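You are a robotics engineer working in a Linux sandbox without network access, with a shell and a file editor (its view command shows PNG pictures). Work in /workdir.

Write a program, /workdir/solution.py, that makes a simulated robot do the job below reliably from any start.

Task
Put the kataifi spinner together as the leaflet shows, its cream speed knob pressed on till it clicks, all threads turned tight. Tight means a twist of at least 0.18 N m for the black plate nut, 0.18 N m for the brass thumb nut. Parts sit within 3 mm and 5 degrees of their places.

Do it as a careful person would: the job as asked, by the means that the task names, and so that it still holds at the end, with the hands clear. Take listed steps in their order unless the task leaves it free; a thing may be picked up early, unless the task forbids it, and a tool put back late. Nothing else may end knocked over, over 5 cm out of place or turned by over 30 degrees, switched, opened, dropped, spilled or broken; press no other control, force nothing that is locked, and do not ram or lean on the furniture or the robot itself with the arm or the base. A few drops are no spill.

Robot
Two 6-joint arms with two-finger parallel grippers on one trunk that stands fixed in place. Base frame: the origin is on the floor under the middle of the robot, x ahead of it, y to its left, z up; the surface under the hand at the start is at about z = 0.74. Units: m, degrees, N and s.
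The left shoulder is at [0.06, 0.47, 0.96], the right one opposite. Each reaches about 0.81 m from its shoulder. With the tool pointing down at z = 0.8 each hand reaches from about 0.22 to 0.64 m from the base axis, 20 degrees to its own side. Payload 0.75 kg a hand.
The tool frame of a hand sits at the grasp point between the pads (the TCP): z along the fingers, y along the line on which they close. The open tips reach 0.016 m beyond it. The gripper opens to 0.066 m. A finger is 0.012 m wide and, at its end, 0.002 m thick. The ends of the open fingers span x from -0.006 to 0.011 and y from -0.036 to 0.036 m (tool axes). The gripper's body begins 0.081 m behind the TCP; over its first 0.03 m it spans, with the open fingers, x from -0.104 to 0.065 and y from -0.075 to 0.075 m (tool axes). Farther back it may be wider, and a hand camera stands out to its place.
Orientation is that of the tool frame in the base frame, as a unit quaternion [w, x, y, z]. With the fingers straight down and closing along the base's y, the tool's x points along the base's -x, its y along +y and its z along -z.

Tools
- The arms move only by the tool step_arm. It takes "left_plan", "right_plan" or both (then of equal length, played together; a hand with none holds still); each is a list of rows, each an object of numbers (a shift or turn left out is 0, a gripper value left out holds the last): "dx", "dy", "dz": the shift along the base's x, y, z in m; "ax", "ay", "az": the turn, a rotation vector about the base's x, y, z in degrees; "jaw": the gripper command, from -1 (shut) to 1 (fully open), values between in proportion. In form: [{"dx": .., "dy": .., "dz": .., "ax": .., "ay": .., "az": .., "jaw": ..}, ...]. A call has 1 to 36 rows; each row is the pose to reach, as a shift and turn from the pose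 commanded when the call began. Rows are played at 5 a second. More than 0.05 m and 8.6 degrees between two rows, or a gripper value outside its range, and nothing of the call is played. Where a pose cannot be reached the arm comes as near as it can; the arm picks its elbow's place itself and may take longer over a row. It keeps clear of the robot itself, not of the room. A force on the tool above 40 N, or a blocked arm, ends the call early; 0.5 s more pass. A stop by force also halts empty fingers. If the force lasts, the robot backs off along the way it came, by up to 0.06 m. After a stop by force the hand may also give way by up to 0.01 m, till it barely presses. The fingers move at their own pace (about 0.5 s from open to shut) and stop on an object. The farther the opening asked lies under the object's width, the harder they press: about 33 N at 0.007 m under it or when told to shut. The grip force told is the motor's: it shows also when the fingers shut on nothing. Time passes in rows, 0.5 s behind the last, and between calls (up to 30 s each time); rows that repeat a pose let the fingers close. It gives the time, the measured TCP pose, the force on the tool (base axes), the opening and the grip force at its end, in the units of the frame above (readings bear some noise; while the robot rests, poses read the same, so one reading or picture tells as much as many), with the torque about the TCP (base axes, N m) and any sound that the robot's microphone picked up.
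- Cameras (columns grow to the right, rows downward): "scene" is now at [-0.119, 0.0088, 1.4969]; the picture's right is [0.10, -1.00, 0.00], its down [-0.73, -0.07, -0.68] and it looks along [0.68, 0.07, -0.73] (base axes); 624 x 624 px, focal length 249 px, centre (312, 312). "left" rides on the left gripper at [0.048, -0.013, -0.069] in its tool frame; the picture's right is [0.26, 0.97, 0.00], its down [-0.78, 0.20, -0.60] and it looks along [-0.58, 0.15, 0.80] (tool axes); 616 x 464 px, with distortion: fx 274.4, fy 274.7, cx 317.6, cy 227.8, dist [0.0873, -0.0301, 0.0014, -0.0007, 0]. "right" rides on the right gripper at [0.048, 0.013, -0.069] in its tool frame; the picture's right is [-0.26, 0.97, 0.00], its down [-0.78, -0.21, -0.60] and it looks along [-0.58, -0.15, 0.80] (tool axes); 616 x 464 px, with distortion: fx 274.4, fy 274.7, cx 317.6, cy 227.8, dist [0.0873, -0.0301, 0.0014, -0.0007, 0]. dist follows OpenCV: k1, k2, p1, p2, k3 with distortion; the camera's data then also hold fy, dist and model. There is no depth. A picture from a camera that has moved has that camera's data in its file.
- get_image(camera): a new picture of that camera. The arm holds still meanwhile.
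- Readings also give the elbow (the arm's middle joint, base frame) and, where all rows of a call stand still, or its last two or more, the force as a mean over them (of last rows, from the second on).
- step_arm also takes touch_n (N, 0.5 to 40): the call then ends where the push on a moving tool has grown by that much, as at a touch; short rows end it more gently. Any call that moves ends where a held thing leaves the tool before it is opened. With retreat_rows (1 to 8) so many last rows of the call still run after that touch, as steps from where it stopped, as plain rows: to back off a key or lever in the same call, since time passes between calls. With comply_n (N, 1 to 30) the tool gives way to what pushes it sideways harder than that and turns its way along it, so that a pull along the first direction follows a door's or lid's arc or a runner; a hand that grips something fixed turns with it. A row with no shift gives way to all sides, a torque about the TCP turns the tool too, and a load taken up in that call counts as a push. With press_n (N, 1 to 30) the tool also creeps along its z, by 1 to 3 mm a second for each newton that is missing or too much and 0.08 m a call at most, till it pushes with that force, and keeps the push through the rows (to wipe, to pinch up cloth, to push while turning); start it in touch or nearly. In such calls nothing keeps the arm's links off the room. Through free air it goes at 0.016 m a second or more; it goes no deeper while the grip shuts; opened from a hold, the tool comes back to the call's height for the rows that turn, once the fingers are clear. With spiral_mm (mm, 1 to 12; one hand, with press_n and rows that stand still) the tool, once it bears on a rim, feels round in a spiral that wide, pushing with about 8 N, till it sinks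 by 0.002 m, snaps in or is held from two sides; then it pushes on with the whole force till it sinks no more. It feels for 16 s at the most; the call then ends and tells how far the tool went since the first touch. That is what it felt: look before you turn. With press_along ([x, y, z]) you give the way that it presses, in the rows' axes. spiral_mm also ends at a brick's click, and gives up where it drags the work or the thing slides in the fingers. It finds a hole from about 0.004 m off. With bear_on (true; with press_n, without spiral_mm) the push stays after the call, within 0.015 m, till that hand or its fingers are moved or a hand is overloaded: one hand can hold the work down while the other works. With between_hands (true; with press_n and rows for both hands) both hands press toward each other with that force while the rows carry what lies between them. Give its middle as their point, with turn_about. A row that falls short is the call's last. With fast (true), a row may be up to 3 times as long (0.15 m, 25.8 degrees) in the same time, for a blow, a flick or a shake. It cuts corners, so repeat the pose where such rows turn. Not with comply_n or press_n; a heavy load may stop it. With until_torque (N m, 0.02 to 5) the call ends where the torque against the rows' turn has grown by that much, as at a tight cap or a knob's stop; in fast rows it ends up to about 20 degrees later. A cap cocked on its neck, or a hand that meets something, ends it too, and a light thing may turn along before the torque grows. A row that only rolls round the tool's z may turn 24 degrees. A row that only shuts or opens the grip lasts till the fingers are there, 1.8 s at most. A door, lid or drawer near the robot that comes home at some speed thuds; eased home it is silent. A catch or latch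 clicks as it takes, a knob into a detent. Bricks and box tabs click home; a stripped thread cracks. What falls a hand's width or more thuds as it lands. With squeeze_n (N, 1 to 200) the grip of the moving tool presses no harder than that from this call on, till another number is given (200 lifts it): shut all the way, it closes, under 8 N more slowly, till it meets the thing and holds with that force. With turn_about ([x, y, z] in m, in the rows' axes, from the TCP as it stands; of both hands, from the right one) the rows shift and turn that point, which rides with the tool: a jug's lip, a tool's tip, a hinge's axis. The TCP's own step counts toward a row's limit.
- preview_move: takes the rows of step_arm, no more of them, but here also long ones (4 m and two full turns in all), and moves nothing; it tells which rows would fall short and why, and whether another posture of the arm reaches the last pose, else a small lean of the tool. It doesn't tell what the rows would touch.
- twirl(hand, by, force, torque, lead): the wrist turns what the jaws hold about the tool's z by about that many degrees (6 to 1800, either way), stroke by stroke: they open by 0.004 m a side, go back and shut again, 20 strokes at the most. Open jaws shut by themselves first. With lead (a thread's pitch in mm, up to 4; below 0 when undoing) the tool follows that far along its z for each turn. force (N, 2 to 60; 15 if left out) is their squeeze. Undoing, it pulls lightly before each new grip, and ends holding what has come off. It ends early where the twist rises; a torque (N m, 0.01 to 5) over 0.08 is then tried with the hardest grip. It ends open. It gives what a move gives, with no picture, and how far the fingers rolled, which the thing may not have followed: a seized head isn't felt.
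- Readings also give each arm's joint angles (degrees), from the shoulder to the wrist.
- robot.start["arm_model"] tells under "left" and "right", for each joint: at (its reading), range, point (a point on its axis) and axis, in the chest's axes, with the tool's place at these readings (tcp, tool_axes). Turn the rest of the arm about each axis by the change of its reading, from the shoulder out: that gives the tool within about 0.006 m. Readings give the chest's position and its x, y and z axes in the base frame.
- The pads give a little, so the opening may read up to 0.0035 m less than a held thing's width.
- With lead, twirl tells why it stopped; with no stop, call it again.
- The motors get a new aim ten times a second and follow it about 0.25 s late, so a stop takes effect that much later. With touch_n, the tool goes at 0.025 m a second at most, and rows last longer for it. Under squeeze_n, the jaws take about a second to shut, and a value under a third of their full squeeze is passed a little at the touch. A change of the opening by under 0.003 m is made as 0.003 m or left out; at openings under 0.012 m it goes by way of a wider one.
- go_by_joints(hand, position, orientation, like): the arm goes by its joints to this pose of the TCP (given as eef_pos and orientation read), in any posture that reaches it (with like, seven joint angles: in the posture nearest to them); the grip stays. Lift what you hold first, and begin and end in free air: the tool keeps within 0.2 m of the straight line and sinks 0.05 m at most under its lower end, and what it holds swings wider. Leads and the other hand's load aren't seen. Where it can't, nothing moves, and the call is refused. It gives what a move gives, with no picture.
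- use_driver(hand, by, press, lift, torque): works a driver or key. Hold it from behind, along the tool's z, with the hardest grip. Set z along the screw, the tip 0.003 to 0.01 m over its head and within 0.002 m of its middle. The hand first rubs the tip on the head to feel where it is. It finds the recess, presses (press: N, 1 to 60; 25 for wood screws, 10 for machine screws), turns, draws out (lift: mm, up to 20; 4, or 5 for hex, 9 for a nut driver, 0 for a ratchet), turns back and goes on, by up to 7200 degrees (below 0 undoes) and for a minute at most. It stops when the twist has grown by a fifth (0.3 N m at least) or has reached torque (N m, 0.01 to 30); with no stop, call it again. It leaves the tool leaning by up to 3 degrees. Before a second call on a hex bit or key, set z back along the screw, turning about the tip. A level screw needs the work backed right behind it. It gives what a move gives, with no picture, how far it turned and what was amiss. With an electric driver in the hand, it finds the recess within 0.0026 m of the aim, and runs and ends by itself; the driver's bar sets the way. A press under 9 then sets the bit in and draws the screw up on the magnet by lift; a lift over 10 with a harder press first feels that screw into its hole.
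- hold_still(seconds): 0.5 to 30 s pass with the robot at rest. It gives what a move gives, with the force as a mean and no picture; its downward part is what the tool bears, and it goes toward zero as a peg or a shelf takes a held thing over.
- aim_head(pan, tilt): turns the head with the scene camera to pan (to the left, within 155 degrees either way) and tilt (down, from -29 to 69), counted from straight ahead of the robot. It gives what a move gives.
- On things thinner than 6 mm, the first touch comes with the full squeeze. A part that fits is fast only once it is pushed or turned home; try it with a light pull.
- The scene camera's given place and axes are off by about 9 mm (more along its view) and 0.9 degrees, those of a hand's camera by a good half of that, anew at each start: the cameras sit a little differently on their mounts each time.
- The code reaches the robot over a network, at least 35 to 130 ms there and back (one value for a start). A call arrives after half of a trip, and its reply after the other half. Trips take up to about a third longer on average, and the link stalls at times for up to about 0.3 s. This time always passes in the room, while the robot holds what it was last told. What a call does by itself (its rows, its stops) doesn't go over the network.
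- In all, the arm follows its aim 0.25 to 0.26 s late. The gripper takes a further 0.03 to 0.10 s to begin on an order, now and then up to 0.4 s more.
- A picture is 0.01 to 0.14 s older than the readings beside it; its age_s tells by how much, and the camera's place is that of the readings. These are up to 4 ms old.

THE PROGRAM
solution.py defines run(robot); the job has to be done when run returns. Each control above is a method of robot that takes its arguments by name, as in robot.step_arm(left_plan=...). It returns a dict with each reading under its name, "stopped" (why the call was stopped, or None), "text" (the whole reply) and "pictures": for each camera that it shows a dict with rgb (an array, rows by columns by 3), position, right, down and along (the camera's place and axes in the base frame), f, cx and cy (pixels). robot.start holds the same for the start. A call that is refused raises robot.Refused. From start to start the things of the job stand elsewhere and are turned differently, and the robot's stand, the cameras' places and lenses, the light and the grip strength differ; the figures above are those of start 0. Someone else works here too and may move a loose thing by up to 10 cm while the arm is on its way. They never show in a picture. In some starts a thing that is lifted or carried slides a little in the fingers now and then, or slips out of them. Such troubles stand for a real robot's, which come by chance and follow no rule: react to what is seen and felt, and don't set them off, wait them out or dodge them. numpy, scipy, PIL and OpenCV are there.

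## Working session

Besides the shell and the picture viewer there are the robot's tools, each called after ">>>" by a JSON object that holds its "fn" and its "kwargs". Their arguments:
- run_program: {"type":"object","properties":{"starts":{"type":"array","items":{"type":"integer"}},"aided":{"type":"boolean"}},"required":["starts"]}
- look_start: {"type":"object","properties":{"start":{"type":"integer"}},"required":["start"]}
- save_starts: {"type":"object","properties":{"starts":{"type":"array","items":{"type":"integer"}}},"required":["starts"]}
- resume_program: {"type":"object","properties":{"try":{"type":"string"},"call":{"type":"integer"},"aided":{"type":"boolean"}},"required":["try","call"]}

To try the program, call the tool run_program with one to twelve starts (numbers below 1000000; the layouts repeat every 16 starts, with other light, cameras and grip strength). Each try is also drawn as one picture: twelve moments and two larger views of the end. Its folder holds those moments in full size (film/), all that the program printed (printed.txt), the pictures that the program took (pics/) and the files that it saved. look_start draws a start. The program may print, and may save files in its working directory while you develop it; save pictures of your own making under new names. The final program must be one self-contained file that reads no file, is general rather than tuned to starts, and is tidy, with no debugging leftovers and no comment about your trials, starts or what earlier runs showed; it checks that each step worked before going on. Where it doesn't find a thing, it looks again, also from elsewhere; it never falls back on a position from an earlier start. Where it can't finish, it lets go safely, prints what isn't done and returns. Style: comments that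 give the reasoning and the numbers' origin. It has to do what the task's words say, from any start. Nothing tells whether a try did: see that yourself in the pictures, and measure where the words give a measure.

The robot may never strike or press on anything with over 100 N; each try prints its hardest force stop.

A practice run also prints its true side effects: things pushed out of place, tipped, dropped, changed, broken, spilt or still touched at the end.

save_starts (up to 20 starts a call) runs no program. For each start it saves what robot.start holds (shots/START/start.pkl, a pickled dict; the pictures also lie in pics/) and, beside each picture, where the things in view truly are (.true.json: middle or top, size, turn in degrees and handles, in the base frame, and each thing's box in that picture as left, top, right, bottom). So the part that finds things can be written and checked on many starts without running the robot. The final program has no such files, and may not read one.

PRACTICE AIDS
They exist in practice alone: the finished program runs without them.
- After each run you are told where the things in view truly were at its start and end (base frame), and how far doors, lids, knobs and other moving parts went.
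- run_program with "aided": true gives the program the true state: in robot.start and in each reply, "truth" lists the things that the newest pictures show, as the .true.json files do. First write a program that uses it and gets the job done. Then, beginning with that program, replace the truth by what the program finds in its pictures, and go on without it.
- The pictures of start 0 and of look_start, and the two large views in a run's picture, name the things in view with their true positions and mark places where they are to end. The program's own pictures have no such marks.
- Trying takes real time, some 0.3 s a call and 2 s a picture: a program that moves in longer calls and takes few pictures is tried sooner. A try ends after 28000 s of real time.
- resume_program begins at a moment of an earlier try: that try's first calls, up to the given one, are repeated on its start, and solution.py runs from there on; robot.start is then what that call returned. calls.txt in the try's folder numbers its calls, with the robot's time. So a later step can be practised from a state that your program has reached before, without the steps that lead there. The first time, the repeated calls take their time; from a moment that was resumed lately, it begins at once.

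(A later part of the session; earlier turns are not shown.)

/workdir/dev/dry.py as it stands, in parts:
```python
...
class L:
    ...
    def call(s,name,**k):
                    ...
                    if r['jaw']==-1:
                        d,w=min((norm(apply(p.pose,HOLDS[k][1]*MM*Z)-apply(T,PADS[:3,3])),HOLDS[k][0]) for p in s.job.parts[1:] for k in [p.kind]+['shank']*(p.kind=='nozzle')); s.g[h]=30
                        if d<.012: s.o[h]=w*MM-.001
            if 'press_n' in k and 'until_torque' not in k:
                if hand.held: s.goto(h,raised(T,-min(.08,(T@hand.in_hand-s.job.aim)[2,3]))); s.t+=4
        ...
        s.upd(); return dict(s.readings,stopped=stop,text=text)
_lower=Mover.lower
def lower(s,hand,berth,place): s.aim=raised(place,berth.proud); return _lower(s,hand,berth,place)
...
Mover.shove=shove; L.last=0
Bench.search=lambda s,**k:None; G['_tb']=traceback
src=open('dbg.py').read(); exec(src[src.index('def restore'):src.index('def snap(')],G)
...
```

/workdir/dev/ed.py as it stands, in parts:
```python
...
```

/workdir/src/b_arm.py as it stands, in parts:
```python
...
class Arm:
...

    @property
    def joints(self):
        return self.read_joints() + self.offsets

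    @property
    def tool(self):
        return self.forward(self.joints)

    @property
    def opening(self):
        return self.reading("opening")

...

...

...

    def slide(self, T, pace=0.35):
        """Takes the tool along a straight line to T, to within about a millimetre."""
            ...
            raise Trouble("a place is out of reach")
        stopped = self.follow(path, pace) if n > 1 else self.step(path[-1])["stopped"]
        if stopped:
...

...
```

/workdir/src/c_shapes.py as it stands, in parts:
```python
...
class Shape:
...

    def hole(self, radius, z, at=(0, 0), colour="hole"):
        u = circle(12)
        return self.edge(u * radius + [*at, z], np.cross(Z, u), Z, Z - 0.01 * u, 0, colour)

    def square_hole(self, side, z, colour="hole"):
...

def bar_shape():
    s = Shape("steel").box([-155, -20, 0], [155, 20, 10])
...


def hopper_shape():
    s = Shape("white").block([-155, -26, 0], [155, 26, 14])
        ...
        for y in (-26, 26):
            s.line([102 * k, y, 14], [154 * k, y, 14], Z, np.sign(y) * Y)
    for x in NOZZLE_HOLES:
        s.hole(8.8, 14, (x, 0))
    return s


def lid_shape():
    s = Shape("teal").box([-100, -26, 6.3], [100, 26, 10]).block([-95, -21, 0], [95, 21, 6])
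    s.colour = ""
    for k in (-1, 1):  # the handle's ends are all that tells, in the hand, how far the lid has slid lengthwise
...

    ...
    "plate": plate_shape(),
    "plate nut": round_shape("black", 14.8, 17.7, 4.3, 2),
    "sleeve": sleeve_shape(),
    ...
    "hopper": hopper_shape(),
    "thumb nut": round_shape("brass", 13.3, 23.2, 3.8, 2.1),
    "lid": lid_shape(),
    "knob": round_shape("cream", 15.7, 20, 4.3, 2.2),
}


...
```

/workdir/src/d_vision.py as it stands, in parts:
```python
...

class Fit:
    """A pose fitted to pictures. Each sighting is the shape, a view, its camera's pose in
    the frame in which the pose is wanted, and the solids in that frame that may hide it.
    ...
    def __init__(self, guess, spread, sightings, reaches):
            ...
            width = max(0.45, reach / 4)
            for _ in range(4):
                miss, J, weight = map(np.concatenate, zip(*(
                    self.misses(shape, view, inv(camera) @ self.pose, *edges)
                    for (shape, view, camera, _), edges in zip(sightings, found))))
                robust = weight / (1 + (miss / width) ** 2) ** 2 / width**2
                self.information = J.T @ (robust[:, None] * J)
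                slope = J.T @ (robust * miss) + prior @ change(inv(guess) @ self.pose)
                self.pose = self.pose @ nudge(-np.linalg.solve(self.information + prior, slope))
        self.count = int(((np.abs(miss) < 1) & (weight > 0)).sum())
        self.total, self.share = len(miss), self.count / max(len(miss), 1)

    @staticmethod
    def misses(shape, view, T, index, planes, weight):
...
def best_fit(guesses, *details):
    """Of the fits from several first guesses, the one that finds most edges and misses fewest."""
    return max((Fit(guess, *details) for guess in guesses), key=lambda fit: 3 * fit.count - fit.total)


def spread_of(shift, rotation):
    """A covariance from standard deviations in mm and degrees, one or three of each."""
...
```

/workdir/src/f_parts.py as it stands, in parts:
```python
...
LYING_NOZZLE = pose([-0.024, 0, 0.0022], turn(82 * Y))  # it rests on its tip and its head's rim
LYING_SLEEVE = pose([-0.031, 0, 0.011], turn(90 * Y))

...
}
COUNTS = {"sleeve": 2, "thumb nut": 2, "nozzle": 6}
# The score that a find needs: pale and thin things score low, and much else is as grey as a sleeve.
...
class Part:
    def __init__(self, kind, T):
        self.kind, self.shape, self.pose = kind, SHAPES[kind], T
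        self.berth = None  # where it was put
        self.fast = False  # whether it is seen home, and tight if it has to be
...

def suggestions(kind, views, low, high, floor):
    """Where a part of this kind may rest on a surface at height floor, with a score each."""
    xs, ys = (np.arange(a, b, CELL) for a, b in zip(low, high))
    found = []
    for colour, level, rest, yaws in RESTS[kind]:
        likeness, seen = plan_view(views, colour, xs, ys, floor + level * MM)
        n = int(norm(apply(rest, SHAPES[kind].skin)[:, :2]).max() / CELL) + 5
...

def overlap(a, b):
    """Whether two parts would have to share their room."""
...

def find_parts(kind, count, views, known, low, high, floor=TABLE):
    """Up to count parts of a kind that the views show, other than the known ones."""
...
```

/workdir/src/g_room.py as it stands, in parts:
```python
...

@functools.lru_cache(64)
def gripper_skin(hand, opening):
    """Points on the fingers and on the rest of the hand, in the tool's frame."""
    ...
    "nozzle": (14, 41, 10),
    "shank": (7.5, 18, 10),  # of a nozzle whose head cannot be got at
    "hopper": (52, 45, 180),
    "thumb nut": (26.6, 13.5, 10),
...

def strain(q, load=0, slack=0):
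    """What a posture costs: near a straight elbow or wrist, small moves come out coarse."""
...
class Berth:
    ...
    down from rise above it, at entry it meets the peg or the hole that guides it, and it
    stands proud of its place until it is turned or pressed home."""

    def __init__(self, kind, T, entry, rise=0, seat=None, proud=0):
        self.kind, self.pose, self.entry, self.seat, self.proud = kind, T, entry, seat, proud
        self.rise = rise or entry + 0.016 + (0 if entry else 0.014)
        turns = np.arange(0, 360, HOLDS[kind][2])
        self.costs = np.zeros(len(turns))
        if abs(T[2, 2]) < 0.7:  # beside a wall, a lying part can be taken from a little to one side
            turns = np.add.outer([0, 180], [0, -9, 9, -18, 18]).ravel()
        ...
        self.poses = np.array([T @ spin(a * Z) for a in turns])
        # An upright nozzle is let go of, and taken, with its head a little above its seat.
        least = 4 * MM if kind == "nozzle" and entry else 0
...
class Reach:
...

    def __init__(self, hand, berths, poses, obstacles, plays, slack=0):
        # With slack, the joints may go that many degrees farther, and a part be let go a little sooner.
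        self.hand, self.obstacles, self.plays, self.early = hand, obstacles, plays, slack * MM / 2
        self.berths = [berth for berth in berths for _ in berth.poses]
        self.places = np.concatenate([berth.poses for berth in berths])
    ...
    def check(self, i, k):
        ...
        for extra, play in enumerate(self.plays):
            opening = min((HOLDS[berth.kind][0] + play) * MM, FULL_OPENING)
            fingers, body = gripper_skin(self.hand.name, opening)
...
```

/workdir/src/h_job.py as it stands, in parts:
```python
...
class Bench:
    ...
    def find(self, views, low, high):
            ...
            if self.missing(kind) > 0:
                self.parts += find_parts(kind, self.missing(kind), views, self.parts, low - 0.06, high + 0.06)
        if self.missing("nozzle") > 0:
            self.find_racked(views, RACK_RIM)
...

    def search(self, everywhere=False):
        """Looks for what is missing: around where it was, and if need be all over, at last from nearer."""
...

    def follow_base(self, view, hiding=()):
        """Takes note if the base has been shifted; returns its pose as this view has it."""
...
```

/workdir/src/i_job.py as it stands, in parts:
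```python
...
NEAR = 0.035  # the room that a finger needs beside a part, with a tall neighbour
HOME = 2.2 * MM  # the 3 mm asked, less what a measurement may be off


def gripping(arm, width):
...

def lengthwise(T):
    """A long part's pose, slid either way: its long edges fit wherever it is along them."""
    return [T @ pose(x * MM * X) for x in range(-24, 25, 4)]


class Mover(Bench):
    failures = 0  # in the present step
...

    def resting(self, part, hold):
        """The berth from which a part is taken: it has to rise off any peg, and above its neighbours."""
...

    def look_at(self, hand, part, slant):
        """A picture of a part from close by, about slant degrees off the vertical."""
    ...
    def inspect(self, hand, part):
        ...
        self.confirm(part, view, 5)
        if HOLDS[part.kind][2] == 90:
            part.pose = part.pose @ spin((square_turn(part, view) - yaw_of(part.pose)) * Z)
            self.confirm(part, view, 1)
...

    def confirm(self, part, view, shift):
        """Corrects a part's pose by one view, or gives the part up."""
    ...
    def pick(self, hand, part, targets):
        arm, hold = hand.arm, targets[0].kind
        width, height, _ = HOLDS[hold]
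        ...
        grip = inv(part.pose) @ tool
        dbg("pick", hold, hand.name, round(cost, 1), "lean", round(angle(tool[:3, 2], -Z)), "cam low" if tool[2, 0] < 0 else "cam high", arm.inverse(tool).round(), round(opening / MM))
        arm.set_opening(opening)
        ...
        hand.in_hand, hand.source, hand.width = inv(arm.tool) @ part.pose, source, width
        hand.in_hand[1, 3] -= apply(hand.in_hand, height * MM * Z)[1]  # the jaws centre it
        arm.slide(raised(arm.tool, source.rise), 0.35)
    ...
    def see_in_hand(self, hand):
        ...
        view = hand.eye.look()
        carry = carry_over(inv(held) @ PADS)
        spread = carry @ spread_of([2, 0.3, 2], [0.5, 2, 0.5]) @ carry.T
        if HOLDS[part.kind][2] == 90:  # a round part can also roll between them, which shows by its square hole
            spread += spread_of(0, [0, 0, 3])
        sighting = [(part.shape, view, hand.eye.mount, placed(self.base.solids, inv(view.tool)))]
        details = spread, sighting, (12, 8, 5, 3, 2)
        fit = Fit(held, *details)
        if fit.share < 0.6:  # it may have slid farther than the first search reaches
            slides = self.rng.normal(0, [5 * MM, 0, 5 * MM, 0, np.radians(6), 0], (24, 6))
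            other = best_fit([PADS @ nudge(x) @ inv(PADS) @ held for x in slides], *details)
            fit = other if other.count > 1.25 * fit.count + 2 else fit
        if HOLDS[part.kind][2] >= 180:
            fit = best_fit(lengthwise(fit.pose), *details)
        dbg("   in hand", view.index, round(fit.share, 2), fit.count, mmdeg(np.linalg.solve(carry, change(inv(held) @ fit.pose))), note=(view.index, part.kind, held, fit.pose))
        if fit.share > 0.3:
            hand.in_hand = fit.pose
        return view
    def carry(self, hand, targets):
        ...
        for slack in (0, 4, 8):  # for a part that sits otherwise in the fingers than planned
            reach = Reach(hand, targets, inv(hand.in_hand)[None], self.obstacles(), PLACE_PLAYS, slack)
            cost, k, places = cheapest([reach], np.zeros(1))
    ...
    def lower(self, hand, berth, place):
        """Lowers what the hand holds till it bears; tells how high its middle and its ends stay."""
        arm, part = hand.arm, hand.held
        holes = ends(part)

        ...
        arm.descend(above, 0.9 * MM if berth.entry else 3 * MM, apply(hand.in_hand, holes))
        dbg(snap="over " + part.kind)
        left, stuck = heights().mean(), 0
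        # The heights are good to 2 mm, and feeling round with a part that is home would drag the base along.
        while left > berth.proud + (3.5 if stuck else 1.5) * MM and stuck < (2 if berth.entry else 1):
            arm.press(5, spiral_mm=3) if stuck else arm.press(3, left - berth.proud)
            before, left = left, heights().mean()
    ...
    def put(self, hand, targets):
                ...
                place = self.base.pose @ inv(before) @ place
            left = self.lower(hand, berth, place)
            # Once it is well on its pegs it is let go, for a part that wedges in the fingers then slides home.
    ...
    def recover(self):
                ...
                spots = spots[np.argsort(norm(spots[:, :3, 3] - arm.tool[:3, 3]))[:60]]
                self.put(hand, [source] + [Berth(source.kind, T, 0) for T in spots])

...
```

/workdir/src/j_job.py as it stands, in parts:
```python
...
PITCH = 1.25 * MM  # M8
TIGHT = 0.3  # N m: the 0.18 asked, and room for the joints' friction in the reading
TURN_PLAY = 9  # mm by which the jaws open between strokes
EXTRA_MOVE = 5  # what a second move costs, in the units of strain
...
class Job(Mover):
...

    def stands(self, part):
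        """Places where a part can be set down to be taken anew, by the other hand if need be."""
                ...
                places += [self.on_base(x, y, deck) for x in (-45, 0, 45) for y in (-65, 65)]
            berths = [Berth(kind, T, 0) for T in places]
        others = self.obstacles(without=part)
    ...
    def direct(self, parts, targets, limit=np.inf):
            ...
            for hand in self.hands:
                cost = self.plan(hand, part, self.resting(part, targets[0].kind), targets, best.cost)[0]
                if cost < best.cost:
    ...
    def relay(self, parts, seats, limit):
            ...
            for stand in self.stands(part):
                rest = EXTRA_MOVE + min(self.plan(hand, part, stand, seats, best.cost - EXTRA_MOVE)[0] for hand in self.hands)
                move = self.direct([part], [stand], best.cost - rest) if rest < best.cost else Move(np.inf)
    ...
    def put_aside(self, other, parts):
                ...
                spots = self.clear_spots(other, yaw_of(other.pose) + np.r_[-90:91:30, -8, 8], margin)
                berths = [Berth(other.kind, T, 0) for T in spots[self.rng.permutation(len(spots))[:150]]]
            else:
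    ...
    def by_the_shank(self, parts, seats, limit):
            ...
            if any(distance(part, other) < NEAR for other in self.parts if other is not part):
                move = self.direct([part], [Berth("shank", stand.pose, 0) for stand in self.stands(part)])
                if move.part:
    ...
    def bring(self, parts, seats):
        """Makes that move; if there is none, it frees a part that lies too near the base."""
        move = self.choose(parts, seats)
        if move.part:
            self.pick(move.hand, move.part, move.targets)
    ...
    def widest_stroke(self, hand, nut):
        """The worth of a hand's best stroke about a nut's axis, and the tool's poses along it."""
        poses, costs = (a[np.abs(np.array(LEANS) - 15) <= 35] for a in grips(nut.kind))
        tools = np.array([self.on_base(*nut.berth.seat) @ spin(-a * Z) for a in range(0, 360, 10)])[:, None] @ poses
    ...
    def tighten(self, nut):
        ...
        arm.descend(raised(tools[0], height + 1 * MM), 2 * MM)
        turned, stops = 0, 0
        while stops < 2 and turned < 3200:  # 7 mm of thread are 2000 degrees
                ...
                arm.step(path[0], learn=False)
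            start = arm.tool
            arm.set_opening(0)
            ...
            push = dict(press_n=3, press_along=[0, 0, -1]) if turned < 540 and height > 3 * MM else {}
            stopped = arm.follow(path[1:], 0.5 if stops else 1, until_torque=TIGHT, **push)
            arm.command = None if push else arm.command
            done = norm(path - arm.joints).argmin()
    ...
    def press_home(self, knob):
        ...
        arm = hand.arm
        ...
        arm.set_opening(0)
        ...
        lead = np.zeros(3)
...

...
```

```bash
cd /workdir/dev; export OMP_NUM_THREADS=1; cat > e1.py <<'E'
from ed import *
sub('d_vision','''        self.total, self.share = len(miss), self.count / max(len(miss), 1)
''','''        self.total, self.share = len(miss), self.count / max(len(miss), 1)
        self.worth = 3 * self.count - self.total
''')
sub('d_vision',"key=lambda fit: 3 * fit.count - fit.total)","key=lambda fit: fit.worth)")
cut('i_job','''        carry = carry_over(inv(held) @ PADS)''','''        dbg("   in hand"''','''        carry = carry_over(inv(held) @ PADS)
        # A round part can also roll between the pads, which shows if it has a square hole.
        roll = spread_of(0, [0, 0, 3 * (HOLDS[part.kind][2] == 90)])
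        tight, loose = (carry @ spread_of([s, 0.3, s], [0.5, s, 0.5]) @ carry.T + roll for s in (0.8, 2))
        search = [(part.shape, view, hand.eye.mount, placed(self.base.solids, inv(view.tool)))], (12, 8, 5, 3, 2)
        fit = Fit(held, tight, *search)
        slides = [np.zeros(6)]
        if fit.share < 0.6:  # it may have slid farther than the first search reaches, or swung round
            slides += list(self.rng.normal(0, [5 * MM, 0, 5 * MM, 0, np.radians(6), 0], (24, 6)))
            slides += [np.radians([0, 0, 0, 0, a, 0]) for a in range(-100, 101, 10) if fit.share < 0.45]
        other = best_fit([PADS @ nudge(x) @ inv(PADS) @ held for x in slides], loose, *search)
        if HOLDS[part.kind][2] >= 180:
            other = best_fit(lengthwise(other.pose), loose, *search)
        if other.worth > fit.worth + 8:  # three edge points more, which chance seldom brings
            fit = other
''')
E
python e1.py; cat > t21.py <<'E'
# in-hand: old fit vs new, against truth:  t21.py KIND RUNGLOB
import S as _S
from S import *
kind=sys.argv[1]; G=vars(_S); G['dbg']=lambda *a,**k:None
E=[]
for r in sorted(glob.glob('/workdir/runs/'+sys.argv[2])):
    L=load(r.split('/')[-1]); b=[o for o in L['truth0'] if o['name']=='spinner base'][0]; yb=b['yaw']+180*(abs(wrap(b['yaw']-yaw_of(L['base'])))>90); M=L['base']@inv(flat(*b['centre'][:2],TABLE,yb))
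    prev=None
    for n in L['notes']:
        if n[1]!=kind: continue
        i=n[0]; v=L['view'](i)
        if v.opening>.06 and kind!='hopper' or abs(v.opening/MM-HOLDS[kind][0])>4: continue
        t=[o for o in L['calls'][L['views'][i]['call']-1][2].get('truth') or [] if KIND.get(o['name'])==kind]
        if not t: continue
        held=prev[1] if prev is not None and np.allclose(prev[0],n[2],atol=1e-6) else n[2]
        job=Mover.__new__(Mover); job.rng=np.random.default_rng(0); job.base=Part('base',L['base'])
        class H: pass
        h=H(); h.held=Part(kind,np.eye(4)); h.in_hand=held; h.width=v.opening/MM; h.arm=H(); h.arm.opening=v.opening; h.eye=H(); h.eye.look=lambda:v; h.eye.mount=v.mount
        job.see_in_hand(h); prev=(n[3],h.in_hand)
        mid=lambda T:apply(v.tool@T,SHAPES[kind].middle)
        p=min((apply(M,o['centre']) for o in t),key=lambda p:norm(p-mid(n[3])))
        e=[(mid(T)-p)/MM for T in (n[3],h.in_hand)]; E.append(e)
        if max(map(norm,e))>float(sys.argv[3]): print(r[-7:],i,'lean',round(angle(v.tool[:3,2],-Z)),e[0].round(1),e[1].round(1))
E=np.array(E); print(len(E),'rms old',np.sqrt((E[:,0]**2).mean(0)),'new',np.sqrt((E[:,1]**2).mean(0)))
E
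python t21.py lid '02[45]_*' 2.5
```

```text
start32 171 lean 30 [-0.1 -2.3 -1.2] [-0.1 -2.3 -1.2]
start32 173 lean 31 [-0.6 -2.1 -0.1] [-0.7 -2.4 -0.2]
start33 158 lean 15 [ 4.3  0.4 -0. ] [3.8 0.3 0.1]
start38 164 lean 15 [ 3.9 -0.4 -0.6] [ 3.7 -0.1 -0.5]
start44 164 lean 20 [ 1.2  2.5 -1.7] [ 0.8  1.5 -1.1]
start46 150 lean 50 [ 2.9 -1.5  0.8] [ 3.7 -2.   0.8]
start46 151 lean 49 [ 1.   0.8 -0. ] [1.  2.3 0.1]
start46 152 lean 50 [1.1 0.4 0.4] [1.1 2.6 0.3]
start46 153 lean 49 [1.  0.3 0.7] [1.1 2.7 0.5]
start46 154 lean 53 [ 0.9 -0.  -0.3] [1.1 2.9 0.4]
start47 154 lean 50 [0.2 6.5 0.6] [0.3 4.3 0.8]
start47 155 lean 52 [-0.4 12.3 -0.3] [-0.2  4.9  0.4]
start47 156 lean 51 [-0.1 11.1  0.3] [0.2 4.1 1. ]
start47 157 lean 55 [-0.3 12.1 -0.1] [0.2 4.  0.9]
start50 157 lean 15 [ 2.4  0.5 -0.9] [ 2.4  0.5 -0.9]
start51 150 lean 25 [ 4.1 -1.4 -0.8] [ 4.1 -1.4 -0.8]
start52 164 lean 50 [ 1.1 -5.1  1. ] [ 0.7 -1.9  0. ]
start52 165 lean 49 [ 0.2 -8.5 -0.6] [ 0.5 -6.  -0.2]
start52 166 lean 52 [ 0.5 -6.  -0.9] [ 0.1 -9.4 -0.9]
start52 167 lean 52 [-0.7 -8.7 -0.2] [-0.8 -9.8 -0.3]
start52 168 lean 54 [ -0.7 -14.9  -1.3] [ -1.  -16.   -1.6]
start52 169 lean 54 [ -1.  -15.2  -2.5] [ -1.1 -16.1  -2.5]
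start52 170 lean 56 [ -0.8 -13.5   0.2] [ -0.8 -13.4   0.2]
start52 171 lean 56 [ -0.4 -15.8  -0.4] [ -0.1 -12.3  -0.3]
start52 172 lean 58 [ 0.4 -5.   0.6] [  0.3 -13.5   0.5]
start52 173 lean 59 [ 1.2 -3.3  0.8] [ 1.1 -3.3  0.8]
start52 178 lean 44 [ 1.4 -2.3  1.3] [ 1.  -2.2  0.1]
start52 182 lean 40 [ 0.5 -2.1  0.3] [ 0.5 -2.5  0.7]
start57 237 lean 14 [ 0.7  2.6 -0.5] [ 0.7  2.5 -0.5]
start57 238 lean 15 [1.  3.4 0.2] [1.  3.4 0.2]
start57 239 lean 15 [ 0.9  2.8 -0.4] [ 0.9  2.8 -0.4]
start57 244 lean 31 [ 0.6 -2.4 -0.7] [ 0.6  0.  -0.5]
start58 149 lean 50 [ 3.7 -3.6  0.3] [ 2.1 -1.8  0.6]
start58 150 lean 50 [ 0.2 16.9 -1.8] [0.8 4.4 0.1]
start58 151 lean 52 [0.8 3.1 1.7] [0.9 4.2 1.6]
start58 152 lean 52 [0.1 5.  1.6] [0.2 4.4 1.7]
start58 153 lean 51 [0.3 4.1 0.7] [0.5 4.4 0.8]
start59 152 lean 20 [-1.7  1.9 -0.6] [-1.7  1.9 -0.5]
start61 145 lean 20 [ 0.5  2.7 -0.8] [ 0.5  2.7 -0.8]
start63 145 lean 50 [-0.8  6.8  0.2] [-0.8  4.2  0.4]
start63 146 lean 51 [0.4 5.9 0.3] [0.2 3.6 0.4]
99 rms old [1.23 4.7  0.87] new [1.18 4.06 0.79]
```

```bash
cd /workdir/dev; cp -r ../src /tmp/src_025b; cat > e2.py <<'E'
from ed import *
# ---------------- shapes
sub('c_shapes','''    def hole(self, radius, z, at=(0, 0), colour="hole"):
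        u = circle(12)
        return self.edge(u * radius + [*at, z], np.cross(Z, u), Z, Z - 0.01 * u, 0, colour)
''','''    def hole(self, radius, z, at=(0, 0), up=1):
        u = circle(12)
        return self.edge(u * radius + [*at, z], np.cross(Z, u), up * Z, up * Z - 0.01 * u, 0, "hole")
''')
cut('c_shapes','def bar_shape():','def hopper_shape','''def bar_shape(whole=False):
    s = Shape("steel").box([-155, -20, 0], [155, 20, 10], foot=whole)
    for x in POSTS + NOZZLE_HOLES:
        radius = 4.4 if x in POSTS else 4.0
        s.hole(radius, 10, (x, 0)).hole(radius, 0, (x, 0), up=-1)
    return s


''')
sub('c_shapes','def hopper_shape():','def hopper_shape(whole=False):')
sub('c_shapes','''            s.line([102 * k, y, 14], [154 * k, y, 14], Z, np.sign(y) * Y)
''','''            s.line([102 * k, y, 14], [154 * k, y, 14], Z, np.sign(y) * Y)
            if whole:
                s.line([k, y, 0], [154 * k, y, 0], -Z, np.sign(y) * Y)
                s.line([100 * k, y, 16], [100 * k, y, 55], k * X, np.sign(y) * Y)
        if whole:
            s.line([155 * k, -25, 0], [155 * k, 25, 0], -Z, k * X)
''')
sub('c_shapes','''def lid_shape():
    s = Shape("teal").box([-100, -26, 6.3], [100, 26, 10]).block([-95, -21, 0], [95, 21, 6])
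''','''def lid_shape(whole=False):
    s = Shape("teal").box([-100, -26, 6.3], [100, 26, 10], foot=whole).block([-95, -21, 0], [95, 21, 6])
''')
sub('c_shapes','''round_shape("black", 14.8, 17.7, 4.3, 2),''','''round_shape("black", 14.8, 17.7, 4.3, 2).hole(4.2, 0, up=-1),''')
sub('c_shapes','''round_shape("brass", 13.3, 23.2, 3.8, 2.1),''','''round_shape("brass", 13.3, 23.2, 3.8, 2.1).hole(4.2, 0, up=-1),''')
sub('c_shapes','''round_shape("cream", 15.7, 20, 4.3, 2.2),
}
''','''round_shape("cream", 15.7, 20, 4.3, 2.2).hole(3.3, 0, up=-1),
}
# A long part that has fallen over shows the edges of its underside, too.
FALLEN_SHAPES = {"bar": bar_shape(True), "hopper": hopper_shape(True), "lid": lid_shape(True)}
LONG, CAPS = tuple(FALLEN_SHAPES), ("plate nut", "thumb nut", "knob")
''')
# ---------------- parts
cut('f_parts','LYING_SLEEVE =','COUNTS =','''

def lying(radius, height):
    """The pose of a cylinder on its side."""
    return pose([-height / 2 * MM, 0, radius * MM], turn(90 * Y))


def rolled(kind, tilt):
    """The pose of a long part that is rolled about its length, and just touches the floor."""
    T = spin(tilt * X) @ pose(-SHAPES[kind].middle)
    return raised(T, -apply(T, SHAPES[kind].skin)[:, 2].min())


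# For each kind: the colour and the height (mm) of what shows from above, its pose at rest, and
# the turns (degrees) at which that looks different. The first is how it is laid out; the others
# are how it may come to rest after a fall.
RESTS = {
    "rack": [("rack", 38, np.eye(4), range(0, 180, 3))],
    "plate": [("copper", 6, np.eye(4), [0])],
    "bar": [("steel", 10, np.eye(4), range(0, 180, 3)), ("steel", 36, rolled("bar", 90), range(0, 180, 2))],
    "hopper": [("grey", 18, np.eye(4), range(0, 180, 3)), ("grey", 48, rolled("hopper", 90), range(0, 360, 4)),
               ("grey", 54, rolled("hopper", 180), range(0, 180, 3))],
    "lid": [("teal", 10, np.eye(4), range(0, 180, 4)), ("teal", 20, rolled("lid", 137), range(0, 180, 4))],
    "hub": [("black", 12, np.eye(4), [0]), ("black", 32, lying(22, 14), range(0, 180, 15))],
    "plate nut": [("black", 13, np.eye(4), [0]), ("black", 22, lying(14.8, 17.7), range(0, 180, 20))],
    "knob": [("cream", 18, np.eye(4), [0]), ("cream", 24, lying(15.7, 20), range(0, 180, 20))],
    "sleeve": [("steel", 62, np.eye(4), [0]), ("steel", 18, lying(11, 62), range(0, 180, 10))],
    "thumb nut": [("brass", 14, np.eye(4), [0]), ("brass", 20, lying(13.3, 23.2), range(0, 180, 20))],
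    "nozzle": [("brass", 6, LYING_NOZZLE, range(0, 360, 12))],
}
''')
sub('f_parts','''        self.kind, self.shape, self.pose = kind, SHAPES[kind], T
''','''        self.kind, self.pose = kind, T
''')
sub('f_parts','''    @property
    def fitted(self):''','''    @property
    def fallen(self):
        """Whether it has to be set upright before it can be fitted."""
        return self.kind != "nozzle" and self.pose[2, 2] < 0.8

    @property
    def shape(self):
        return FALLEN_SHAPES[self.kind] if self.kind in LONG and self.fallen else SHAPES[self.kind]

    @property
    def fitted(self):''')
sub('f_parts','''def suggestions(kind, views, low, high, floor):''','''def suggestions(kind, views, low, high, floor, fallen):''')
sub('f_parts','''in RESTS[kind]:
        likeness''','''in RESTS[kind][:None if fallen else 1]:
        likeness''')
sub('f_parts','''def find_parts(kind, count, views, known, low, high, floor=TABLE):''','''def find_parts(kind, count, views, known, low, high, floor=TABLE, fallen=True):''')
sub('f_parts','''suggestions(kind, views, low, high, floor):
        if any''','''suggestions(kind, views, low, high, floor, fallen):
        if any''')
sub('h_job','''views, self.parts, low - 0.06, high + 0.06)''','''views, self.parts,
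                                         low - 0.06, high + 0.06, fallen=self.surveyed)''')
# ---------------- grips
sub('g_room','''    "shank": (7.5, 18, 10),  # of a nozzle whose head cannot be got at
''','')
cut('g_room','@functools.lru_cache\ndef grips','def strain','''Grips = collections.namedtuple("Grips", "poses costs widths")


@functools.lru_cache
def grips(kind, how="usual"):
    """The tool's possible poses in a part's frame, what each costs, and the part's width (mm) there."""
    width, height, period = HOLDS[kind]
    rows = []

    def add(frame, width, leans, best=10, depth=7, extra=0):
        # The pads' middle lies 2.8 mm beside the TCP, and depth short of the tips, which are 16 mm beyond it.
        pads = pose(np.array([-2.8, 0, depth - 16]) * MM)
        for lean, cost in zip(leans, ((np.abs(leans) - best) / 30) ** 2 + np.less(leans, 0) + extra):
            rows.append((frame @ pose(R=lean_tool(0, lean)) @ pads, cost, width))

    if how == "fallen" and kind in LONG:  # by any of its four sides
        sizes = {"bar": (40, 10), "hopper": (52, 56), "lid": (52, 10)}[kind]
        for k in range(4):
            side = pose(sizes[1] / 2 * MM * Z) @ spin(90 * k * X) @ pose(max(sizes[1 - k % 2] / 2 - 7, 0) * MM * Z)
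            add(side, sizes[k % 2], range(-50, 51, 10), depth=5)
    elif how == "fallen":  # by its middle, from all round
        add(pose(SHAPES[kind].middle), width, range(-175, 181, 5), 90, 4)
    elif kind == "nozzle":  # taken lying and put upright, so that the lean is shared between both ends
        width, height = (7.5, 18) if how == "shank" else (width, height)
        add(pose(height * MM * Z), width, [k * lean for k in (-1, 1) for lean in range(40, 131, 5)], 60, 3.7)
    elif kind == "lid":  # the camera cannot tell a slide along the lid from a low place, so its ends are taken then
        add(pose(height * MM * Z), width, LEANS, extra=6 * ramp(np.array(LEANS), 30, 50))
        add(pose(height * MM * Z) @ spin(90 * Z), 42, LEANS, extra=1)
    else:
        for azimuth in {90: range(0, 90, 10), 360: (0, 180)}.get(period, [0]):
            add(pose(height * MM * Z) @ spin(azimuth * Z), width, LEANS)
    return Grips(*map(np.array, zip(*rows)))


''')
sub('g_room','''    stands proud of its place until it is turned or pressed home."""

    def __init__(self, kind, T, entry, rise=0, seat=None, proud=0):
        self.kind, self.pose, self.entry, self.seat, self.proud = kind, T, entry, seat, proud
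''','''    stands proud of its place until it is turned or pressed home; how names the grips for it."""

    def __init__(self, kind, T, entry=0, rise=0, seat=None, proud=0, how="usual"):
        self.kind, self.pose, self.entry, self.seat, self.proud, self.how = kind, T, entry, seat, proud, how
''')
cut('g_room','''        if abs(T[2, 2]) < 0.7:  # beside''','''        # An upright nozzle is let''','''        lies = abs(T[2, 2]) < 0.7 and HOLDS[kind][2] <= 90
        if lies:  # beside a wall, a lying part can be taken from a little to one side
            turns = np.add.outer([0, 180], [0, -9, 9, -18, 18]).ravel() - np.degrees(np.arctan(T[2, 1] / -T[2, 0]))
            self.costs = np.tile([0, 0.5, 0.5, 1.5, 1.5], 2)
        self.poses = np.array([T @ spin(a * Z) for a in turns])
        if lies and kind in ("hub", "sleeve"):  # whose two ends are alike
            self.poses = np.r_[self.poses, self.poses @ pose(2 * SHAPES[kind].middle) @ spin(180 * Y)]
            self.costs = np.tile(self.costs, 2)
''')
sub('g_room','''    def __init__(self, hand, berths, poses, obstacles, plays, slack=0):''','''    def __init__(self, hand, berths, poses, widths, obstacles, plays, slack=0):''')
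sub('g_room','''        self.hand, self.obstacles, self.plays, self.early = hand, obstacles, plays, slack * MM / 2
''','''        self.hand, self.widths, self.obstacles, self.plays, self.early = hand, widths, obstacles, plays, slack * MM / 2
''')
sub('g_room','min((HOLDS[berth.kind][0] + play) * MM, FULL_OPENING)','min((self.widths[k] + play) * MM, FULL_OPENING)')
# ---------------- mover
cut('i_job','    def resting(self','    def look_at','''    def resting(self, part):
        """The berth from which a part is taken: it has to rise off any peg, and above its neighbours."""
        if part.berth is not None and not part.fallen:
            return Berth(part.kind, part.pose, max(part.berth.entry - (part.pose - part.berth.pose)[2, 3], 0))
        if part.kind == "nozzle" and part.pose[2, 2] > 0.7:
            return Berth(part.kind, part.pose, NOZZLE_NECK * MM)
        return Berth(part.kind, part.pose, 0, 0.018 + min(np.ptp(apply(part.pose, part.shape.skin)[:, 2]), 0.03))

    def plan(self, hand, part, source, targets, limit=np.inf):
        """The best grip for taking part from source to one of the targets."""
        poses, costs, widths = grips(part.kind, targets[0].how)
        # After a failure, chance has a say, so that the same is not tried over and over.
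        costs = costs + min(self.failures, 3) * np.random.default_rng(self.failures).random(len(costs))
        around = self.obstacles(without=part)
        with_part = self.obstacles(without=part)
        with_part.groups += Obstacles([(part.shape, source.pose)]).groups
        pick = Reach(hand, [source], poses, widths, with_part, PICK_PLAYS)
        if not pick.cost.min() < limit:
            return Plan(np.inf)
        cost, k, places = cheapest([pick, Reach(hand, targets, poses, widths, around, PLACE_PLAYS)], costs, limit)
        return Plan(cost) if k is None else Plan(cost, pick.places[places[0]], poses[k], widths[k], pick.opening[places[0], k])

''')
sub('i_job','''HOME = 2.2 * MM  # the 3 mm asked, less what a measurement may be off
''','''HOME = 2.2 * MM  # the 3 mm asked, less what a measurement may be off
Plan = collections.namedtuple("Plan", "cost place grip width opening", defaults=(None,) * 4)
''')
cut('i_job','''        arm, hold = hand.arm, targets[0].kind''','''        dbg("pick"''','''        arm = hand.arm
        self.inspect(hand, part)
        source = self.resting(part)
        cost, place, grip, width, opening = self.plan(hand, part, source, targets)
        if grip is None:
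            raise Trouble(f"no grip for the {part.kind}")
        part.pose, tool = place, place @ grip
''')
sub('i_job','dbg("pick", hold, hand.name,','dbg("pick", part.kind, hand.name,')
sub('i_job','''apply(hand.in_hand, height * MM * Z)[1]  # the jaws''','''(hand.in_hand @ grip @ PADS)[1, 3]  # the jaws''')
sub('i_job','''        if HOLDS[part.kind][2] >= 180:
            other =''','''        if HOLDS[part.kind][2] >= 180 and abs(held[1, 0]) < 0.5:
            other =''')
sub('i_job','inv(hand.in_hand)[None], self.obstacles()','inv(hand.in_hand)[None], [hand.width], self.obstacles()')
sub('i_job','''        dbg(snap="over " + part.kind)
''','''        dbg(snap="over " + part.kind)
        # A press sets off with a lurch sideways, so the peg is entered in the same steady way first.
        for depth in (2.5 * MM, 5.5 * MM) if berth.entry > berth.proud + 3 * MM else ():
            arm.slide(raised(above, -depth), learn=False)
''')
sub('b_arm','def slide(self, T, pace=0.35):','def slide(self, T, pace=0.35, learn=True):')
sub('b_arm','self.step(path[-1])["stopped"]','self.step(path[-1], learn)["stopped"]')
cut('i_job','''        arm, part = hand.arm, hand.held
        berth, place, opening = self.carry''','''            left = self.lower''','''        arm, part, base = hand.arm, hand.held, self.base.pose
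        planned = None
        for _ in range(3):
            for _ in range(2):  # a part that has slid or swung in the fingers needs a new plan
                if planned is None or (np.abs(change(inv(planned) @ hand.in_hand)) > [4 * MM] * 3 + [0.1] * 3).any():
                    planned, (berth, drawn, opening) = hand.in_hand, self.carry(hand, targets)
                    view = None
                view = view or self.see_in_hand(hand)
            if berth.seat:
                self.follow_base(view, placed(part.shape.solids, view.tool @ hand.in_hand))
            place, view = self.base.pose @ inv(base) @ drawn, None
''')
sub('i_job','''        self.parts.append(part)
        arm.slide(raised(arm.tool, max(berth.rise - left.min(), 0.02)), 0.5)
''','''        self.parts.append(part)
        if berth.how == "fallen" and part.kind in LONG:  # it leans on a finger, and topples as that is drawn out
            self.lose(part)
            arm.slide(arm.tool @ pose(-0.025 * Z), 0.1)
        arm.slide(raised(arm.tool, max(berth.rise - left.min(), 0.02)), 0.5)
''')
sub('i_job','[Berth(source.kind, T, 0) for T in spots]','[Berth(part.kind, T) for T in spots]')
sub('i_job','''    def confirm(self, part, view, shift):''','''    def examine(self, part):
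        """Finds out from close by how a part lies that may have fallen; tells whether it is there at all."""
        hand = self.nearest_hand(part)
        views = [self.look_at(hand, part, slant) for slant in (0, 35)]
        fit = fit_anyhow(part, views, self.hiding(part))
        dbg("   EXAMINE", part.kind, [v.index for v in views], fit and (round(fit.share, 2), fit.count, "tilt", round(angle(fit.pose[:3, 2], Z)), apply(fit.pose, part.shape.middle)), truth(part), note=(views[1].index, part.kind, None, inv(views[1].tool) @ (fit or part).pose))
        if fit is not None and fit.share > 0.5:
            part.pose = fit.pose
        return fit is not None and fit.share > 0.5

    def confirm(self, part, view, shift):''')
# ---------------- job
cut('j_job','''    def stands(self, part):''','''        else:
            xs =''','''    def handy_spots(self, part):
        """Poses on the bare table, turned every way, near five places that the hands reach well."""
        for margin in (0.045, 0.03, 0.015):
            spots = self.clear_spots(part, range(0, 360, 45 if part.kind not in LONG else 15), margin)
            if len(spots):
                places = ((0.4, 0.27), (0.33, 0.1), (0.33, 0), (0.33, -0.1), (0.4, -0.27))
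                return np.concatenate([spots[np.argsort(norm(spots[:, :2, 3] - place))[:8]] for place in places])
        return spots

    def uprights(self, part):
        """Berths that bring a fallen part upright. A long one is only rolled until it topples that way."""
        tilt = angle(part.pose[:3, 2], Z)
        rests = [rolled(part.kind, max(tilt - by, 0)) for by in (65, 52)] if part.kind in LONG else [np.eye(4)]
        return [Berth(part.kind, T @ rest, how="fallen") for T in self.handy_spots(part) for rest in rests]

    def stands(self, part):
        """Places where a part can be set down to be taken anew, by the other hand if need be."""
        kind, racks = part.kind, [rack.pose for rack in self.loose("rack")]
        if kind == "plate":
            berths = [Berth(kind, T) for T in self.bridges()]
        elif kind == "nozzle":
            berths = [Berth(kind, T) for T in self.handy_spots(part)]
        elif part.fallen and kind != "rack":
            berths = [Berth(kind, T @ RESTS[kind][1][2], how="fallen") for T in self.handy_spots(part)]
''')
sub('j_job','self.plan(hand, part, self.resting(part, targets[0].kind), targets, best.cost)[0]','self.plan(hand, part, self.resting(part), targets, best.cost).cost')
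sub('j_job','best.cost - EXTRA_MOVE)[0] for hand','best.cost - EXTRA_MOVE).cost for hand')
sub('j_job','Berth("shank", stand.pose, 0)','Berth(part.kind, stand.pose, how="shank")')
sub('j_job','berths = [Berth(kind, T, 0) for T in places]','berths = [Berth(kind, T) for T in places]')
sub('j_job','Berth(other.kind, T, 0)','Berth(other.kind, T)')
sub('j_job','Berth(rack.kind, rack.home, 0)','Berth(rack.kind, rack.home)')
sub('j_job','''        move = self.choose(parts, seats)
        if move.part:''','''        usable = [part for part in parts if not part.fallen]
        parts, seats = (usable, seats) if usable else (parts[:1], self.uprights(parts[0]))
        move = self.choose(parts, seats) if seats else Move(np.inf)
        if move.part:''')
sub('j_job','poses, costs = (a[np.abs','poses, costs, _ = (a[np.abs')
# tightening
sub('j_job','''TIGHT = 0.3  # N m: the 0.18 asked, and room for the joints' friction in the reading
''','''# N m: the 0.18 asked, and room for the joints' friction in the reading. The pads of a weak
# grip slip at about 0.25, so the last strokes, which only confirm the twist, ask for less.
TIGHT, SNUG = 0.3, 0.21
''')
cut('j_job','''        turned, stops = 0, 0''','''            start = arm.tool''','''        # The thread may take a turn to catch.
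        turned, stops, due = 0, 0, 360 * (max(height, 0) / PITCH + 1)
        while stops < 2 and turned < due + 800:
            path = arm.inverse(raised(tools, max(height - PITCH * turned / 360, 0) + 1 * MM))
            if turned or stops:
                back = arm.inverse(raised(tools[done::-1], max(height - PITCH * turned / 360, 0) + 4 * MM))
                arm.follow(back[1::2] if done > 2 else back, 2.4)
                for _ in range(3):
                    arm.step(path[0], learn=False)
                    if norm((arm.tool - tools[0])[:2, 3]) < 2 * MM:
                        break
''')
sub('j_job','''            stopped = arm.follow(path[1:], 0.5 if stops else 1, until_torque=TIGHT, **push)
''','''            if stops or turned > due:
                stopped = arm.follow(path[1:7], 0.5, until_torque=SNUG)
            else:
                stopped = arm.follow(path[1:], until_torque=TIGHT, **push)
''')
E
python e2.py && grep -n "Berth(" ../src/*.py | cut -c1-170
```

```text
../src/i_job.py:42:            return Berth(part.kind, part.pose, max(part.berth.entry - (part.pose - part.berth.pose)[2, 3], 0))
../src/i_job.py:44:            return Berth(part.kind, part.pose, NOZZLE_NECK * MM)
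../src/i_job.py:45:        return Berth(part.kind, part.pose, 0, 0.018 + min(np.ptp(apply(part.pose, part.shape.skin)[:, 2]), 0.03))
../src/i_job.py:317:                self.put(hand, [source] + [Berth(part.kind, T) for T in spots])
../src/j_job.py:40:        return [Berth(kind, self.on_base(*seat), (entry - seat[2]) * MM, seat=seat, proud=proud * MM)
../src/j_job.py:71:        return [Berth(part.kind, T @ rest, how="fallen") for T in self.handy_spots(part) for rest in rests]
../src/j_job.py:77:            berths = [Berth(kind, T) for T in self.bridges()]
../src/j_job.py:79:            berths = [Berth(kind, T) for T in self.handy_spots(part)]
../src/j_job.py:81:            berths = [Berth(kind, T @ RESTS[kind][1][2], how="fallen") for T in self.handy_spots(part)]
../src/j_job.py:89:            berths = [Berth(kind, T) for T in places]
../src/j_job.py:122:                berths = [Berth(other.kind, T) for T in spots[self.rng.permutation(len(spots))[:150]]]
../src/j_job.py:153:                move = self.direct([part], [Berth(part.kind, stand.pose, how="shank") for stand in self.stands(part)])
../src/j_job.py:283:            seat, part.berth = part.berth, Berth(part.kind, part.berth.pose, part.berth.entry)
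../src/j_job.py:298:                    self.bring([rack], [Berth(rack.kind, rack.home)])
```

```bash
cd /workdir/dev; export OMP_NUM_THREADS=1; cat > e3.py <<'E'
from ed import *
sub('g_room',"- np.degrees(np.arctan(T[2, 1] / -T[2, 0]))","+ np.degrees(np.arctan(T[2, 1] / T[2, 0]))")
cut('i_job','''        planned = None
''','''            left = self.lower''','''        for _ in range(4):
            planned = hand.in_hand
            berth, place, opening = self.carry(hand, targets)
            view = self.see_in_hand(hand)
            slid = change(inv(planned) @ hand.in_hand)
            if norm(slid[:3]) > 5 * MM or np.degrees(norm(slid[3:])) > 6:  # more than the plan leaves room for
                continue
            if berth.seat:
                self.follow_base(view, placed(part.shape.solids, view.tool @ hand.in_hand))
                place = self.base.pose @ inv(base) @ place
''')
sub('f_parts','''def overlap(a, b):''','''def fit_anyhow(part, views, hiding):
    """Fits a part that may lie any way up, or lean on something, to views from close by."""
    kind, middle = part.kind, part.shape.middle
    floor = apply(part.pose, part.shape.skin)[:, 2].min()

    def fit(R, shift, tilt):
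        T = pose(part.middle, R) @ pose(-middle)
        trial = Part(kind, raised(T, floor - apply(T, part.shape.skin)[:, 2].min()))
        sightings = [(trial.shape, view, view.camera, hiding) for view in views]
        spread = resting_spread(trial, [6, 6, shift], [tilt, tilt, 10])
        found = Fit(trial.pose, spread, sightings, (24, 14, 8, 5, 3, 2))
        if kind in LONG and found.share > 0.3:
            found = best_fit(lengthwise(found.pose)[::2], spread, sightings, (8, 5, 3, 2))
        return found

    if kind in LONG:
        rolls = {"bar": (0, 90, -90), "hopper": (0, 90, -90, 180), "lid": (0, 137, -137, 180)}[kind]
        heading = turn(yaw_of(part.pose) * Z)
        rests = [heading @ turn(roll * X) for roll in rolls]
        leans = [heading @ turn(pitch * Y) @ turn(roll * X) for pitch in (0, -6, 6, -15, 15) for roll in rolls + (-30, 30, -60, 60)]
    else:
        rests = [turn(yaw * Z) @ rest[:3, :3] for _, _, rest, yaws in RESTS[kind] for yaw in range(0, 360, 20)[:len(yaws) ** 2]]
        tilts = {"plate": (8, 22), "nozzle": (35, 60, 110)}.get(kind, (25, 60))
        leans = [turn(yaw * Z) @ turn(tilt * Y) for tilt in tilts for yaw in range(0, 360, 30)]
    best = max((fit(R, 2, 0.3) for R in rests), key=lambda found: found.worth)
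    for other in (fit(R, 8, 10) for R in leans if best.share < 0.8):
        if other.worth > best.worth + CHANCE and apply(other.pose, part.shape.skin)[:, 2].min() > TABLE - 3 * MM:
            best = other
    return best


def shows_bore(cap, view):
    """Whether a cap nut or the knob stands on its head: its dark bore then shows on top."""
    top = cap.middle + cap.shape.middle
    bore, ring = (np.median(view.sample(view.image, view.pixels(apply(inv(view.camera), top + r * MM * circle(16)))).sum(-1))
                  for r in (1.5, 6.5))
    dbg("   bore", cap.kind, round(bore), round(ring))
    return bore < 0.6 * ring


def overlap(a, b):''')
cut('i_job','def lengthwise(T):','class Mover','')
sub('d_vision','''def spread_of(shift''','''def lengthwise(T):
    """A long part's pose, slid either way: its long edges fit wherever it is along them."""
    return [T @ pose(x * MM * X) for x in range(-24, 25, 4)]


def spread_of(shift''')
sub('d_vision','''class Fit:
''','''CHANCE = 8  # the worth that a freer fit can gain by luck: that of three more edge points found


class Fit:
''')
sub('i_job','fit.worth + 8:  # three edge points more, which chance seldom brings','fit.worth + CHANCE:')
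cut('h_job','    def search(self','    def follow_base','')
cut('i_job','    def examine(self','    def confirm','''    def examine(self, part):
        """Finds out from close by how a part lies that may have fallen; tells whether it is there at all."""
        hand = self.nearest_hand(part)
        views = [self.look_at(hand, part, slant) for slant in (0, 35)]
        fit = fit_anyhow(part, views, self.hiding(part))
        dbg("   EXAMINE", part.kind, [v.index for v in views], round(fit.share, 2), fit.count, "tilt", round(angle(fit.pose[:3, 2], Z)), apply(inv(self.base.pose) @ fit.pose, part.shape.middle) / MM, truth(part), note=(views[1].index, part.kind, inv(views[1].tool) @ part.pose, inv(views[1].tool) @ fit.pose))
        if fit.share > 0.5 and fit.count > 20:
            part.pose = fit.pose
            return not any(overlap(part, other) for other in self.parts if other is not part)
        return False

    def follow_hunches(self, views, low, high):
        """A part that leans on something fits no pose of rest, so patches of its colour get a closer look."""
        for kind in [kind for kind in RESTS if self.missing(kind) > 0]:
            hunches = [pair for floor in (0, 0.02, 0.05) for pair in suggestions(kind, views, low, high, TABLE + floor, True)]
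            tried = []
            for score, part in sorted(hunches, key=lambda pair: -pair[0]):
                known = any(norm(part.middle - other.middle) < 0.04 for other in tried) or any(
                    crosses(part.middle + Z, [part.middle - 0.05 * Z], other.solids)[0]
                    for other in self.parts if RESTS.get(other.kind, RESTS["lid"])[0][0] == RESTS[kind][0][0])
                if score > 0.35 and len(tried) < 2 and not known and self.missing(kind) > 0:
                    dbg("   hunch", kind, round(score, 2), part.middle)
                    tried.append(Part(kind, part.pose))
                    self.parts.append(part)
                    if not self.examine(part):
                        self.parts.remove(part)

    def search(self, everywhere=False):
        """Looks for what is missing: around where it was, and if need be all over, at last from nearer."""
        low, high = self.table()
        areas = [(np.clip(p - 0.14, low, high - 0.1), np.clip(p + 0.14, low + 0.1, high), 2 * SHARP) for p in self.lost]
        for low, high, sharp in areas + [(low, high, SHARP)] + [(low, high, 2 * SHARP)] * everywhere:
            if any(self.missing(kind) > 0 for kind in RESTS):
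                dbg("search", [kind for kind in RESTS if self.missing(kind) > 0], low, high, sharp)
                views = []
                self.scan(views, low, high, sharp)
                if views:
                    self.recheck(views)
                    known = len(self.parts)
                    self.find(views, low, high)
                    self.find_fallen(views)
                    for part in self.parts[known:]:
                        if part.kind != "rack" and (part.kind != "nozzle" or part.pose[2, 2] < 0.7):
                            self.examine(part)
                    self.follow_hunches(views, low - 0.06, high + 0.06)
        self.lost = []

''')
sub('i_job','''        if HOLDS[part.kind][2] == 90:
            part.pose = part.pose @ spin((square''','''        if part.kind in CAPS and abs(part.pose[2, 2]) > 0.9 and shows_bore(part, view) != part.fallen:
            part.pose = part.pose @ pose(2 * part.shape.middle) @ spin(180 * Y)
            raise Trouble(f"the {part.kind} is the other way up")
        if HOLDS[part.kind][2] == 90 and not part.fallen:
            part.pose = part.pose @ spin((square''')
E
python e3.py; sed -i 's/^Bench.search=/Mover.search=/; s/^G\[.Fit.\]=F;/G["shows_bore"]=lambda p,v:p.fallen; F.worth=0; G["Fit"]=F;/' dry.py
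python - <<'E'
import re
s=open('dry.py').read()
a=s.index("                        d,w=min(("); b=s.index("            if 'press_n' in k and")
s=s[:a]+"                        s.g[h]=30; s.o[h]=s.width*MM-.001 if min(norm(p.middle-T[:3,3]) for p in s.job.parts[1:])<.05 and s.width else 0\n"+s[b:]
s=s.replace("_lower=Mover.lower","""_plan=Mover.plan; _tight=Job.tighten; _ph=Job.press_home; L.width=0
def plan(s,*a):
    p=_plan(s,*a); s.link.width=p.width or s.link.width; return p
def tight(s,nut): s.link.width=HOLDS[nut.kind][0]; return _tight(s,nut)
def ph(s,k): s.link.width=0; return _ph(s,k)
Mover.plan,Job.tighten,Job.press_home=plan,tight,ph
_lower=Mover.lower""")
open('dry.py','w').write(s)
E
(python dry.py 0 1 2 3 4 5 6 > /tmp/d1.txt 2>&1 &); python dry.py 7 8 9 10 11 12 13 14 > /tmp/d2.txt 2>&1; sleep 20; cut -c1-330 /tmp/d1.txt /tmp/d2.txt
```

```text
Still running in the background as job /tmp/bash_jobs.1000/b923db2a9b50 (pid 8161).
```

```bash
cut -c1-330 /tmp/d1.txt /tmp/d2.txt; ps aux | grep dry.py | head
```

```text
0 0 huL | plL | plL tighten:L140 | slL slL | baR baL | noL noL noL noL raL noL noL raL | hoR hoL | thR tighten:R100 thR thL tighten:L240 | liR liL | knR press:right0.6/15 | sim 1274 cpu 42
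1 10 huL | plL | plL tighten:L90 | slL slL slR | baR | noR noL noL noL noR raL noL raL | hoR hoL | thR tighten:R190 thR thL tighten:L240 | liR | knR press:right0.6/15 | sim 1236 cpu 45
2 5 huL | plL | plL tighten:R120 | slL slL slR | hoR baR | noL noR noL raL noL noR shove:R0.032 <the nozzle lay too near the base > noL raL | hoR | thR tighten:R240 thR thL tighten:L240 | liR | knR knL press:left5.0/40 | sim 1358 cpu 122
3 17 huL | plL | plL tighten:L160 | slL slL | baR baL | noL noL noL noL raL noL raL | hoR hoL | thR tighten:R90 thR thL tighten:L240 | liR liL | knR press:right0.6/20 | sim 1221 cpu 47
4 18 huL | plL | plL tighten:L240 | slL slL | hoR baR baL | noL noR noL noL raL noL noL raL | hoR hoL | thR thL tighten:L240 | liR liL | knR press:right0.6/20 | sim 1249 cpu 99
5 19 huR | plL plR | plR tighten:R150 | slL slL slR | baR | noL noL noR noR noR raL noR raL | hoR | thR tighten:R240 thR thL tighten:L100 | liR | knR press:right0.6/15 | sim 1282 cpu 70
6 20 huL | plL | plL tighten:L110 | slL slL | baR | noL noR noR noR raL noL noL raL | hoR | thR tighten:R130 thR thL tighten:L210 | liR liL | knR press:right0.6/15 | sim 1243 cpu 50
7 22 huL huR | plL plR | plL plR tighten:R240 | slL slR | baR | noL noR noR noL raR noR noR raR | hoR | thR tighten:R240 thR tighten:L80 | liR | knR press:right0.6/15 | sim 1278 cpu 70
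8 23 huR | plL plR | plL tighten:R240 | slL slL slR | hoR noR shove:R0.015 <the bar lay too near the base > baR | noR noL noR raL noR noR noL noR raL | hoR | thR tighten:R240 thR tighten:L100 | liR | knR press:right0.6/15 | sim 1414 cpu 137
9 24 huL | plL | plL tighten:L140 | slL slL | hoR thR shove:R0.02 <the bar lay too near the base > baR baL | noL noL noL noL noL noL raL noL raL | hoR hoL | thR tighten:R100 thR thL tighten:L240 | liR liL | knR press:right0.6/15 | sim 1437 cpu 100
10 25 huL | plL | plL tighten:L140 | slL slL | hoR baR baL | noL noL noL noL noL raL noL raL | hoR hoL | thR tighten:R90 thR thL tighten:L240 | liR liL | knR press:right0.6/20 | sim 1310 cpu 62
11 27 huR | plL plR | plL tighten:R160 | slL slL slR | baR | noR noR noL raL noR noR noR raL | hoR | thR tighten:R240 thR thL tighten:L90 | liR | knR press:right0.6/15 | sim 1273 cpu 126
12 28 huL huR | plL plR | plL plR tighten:R160 | slL | baR | noR noL noR noR raL noR noR raL | hoR | thR tighten:R240 thR thL tighten:L80 | liR | knR press:right0.6/15 | sim 1284 cpu 78
agent     8190  0.0  0.0   4320  2672 ?        S    22:11   0:00 grep dry.py
```

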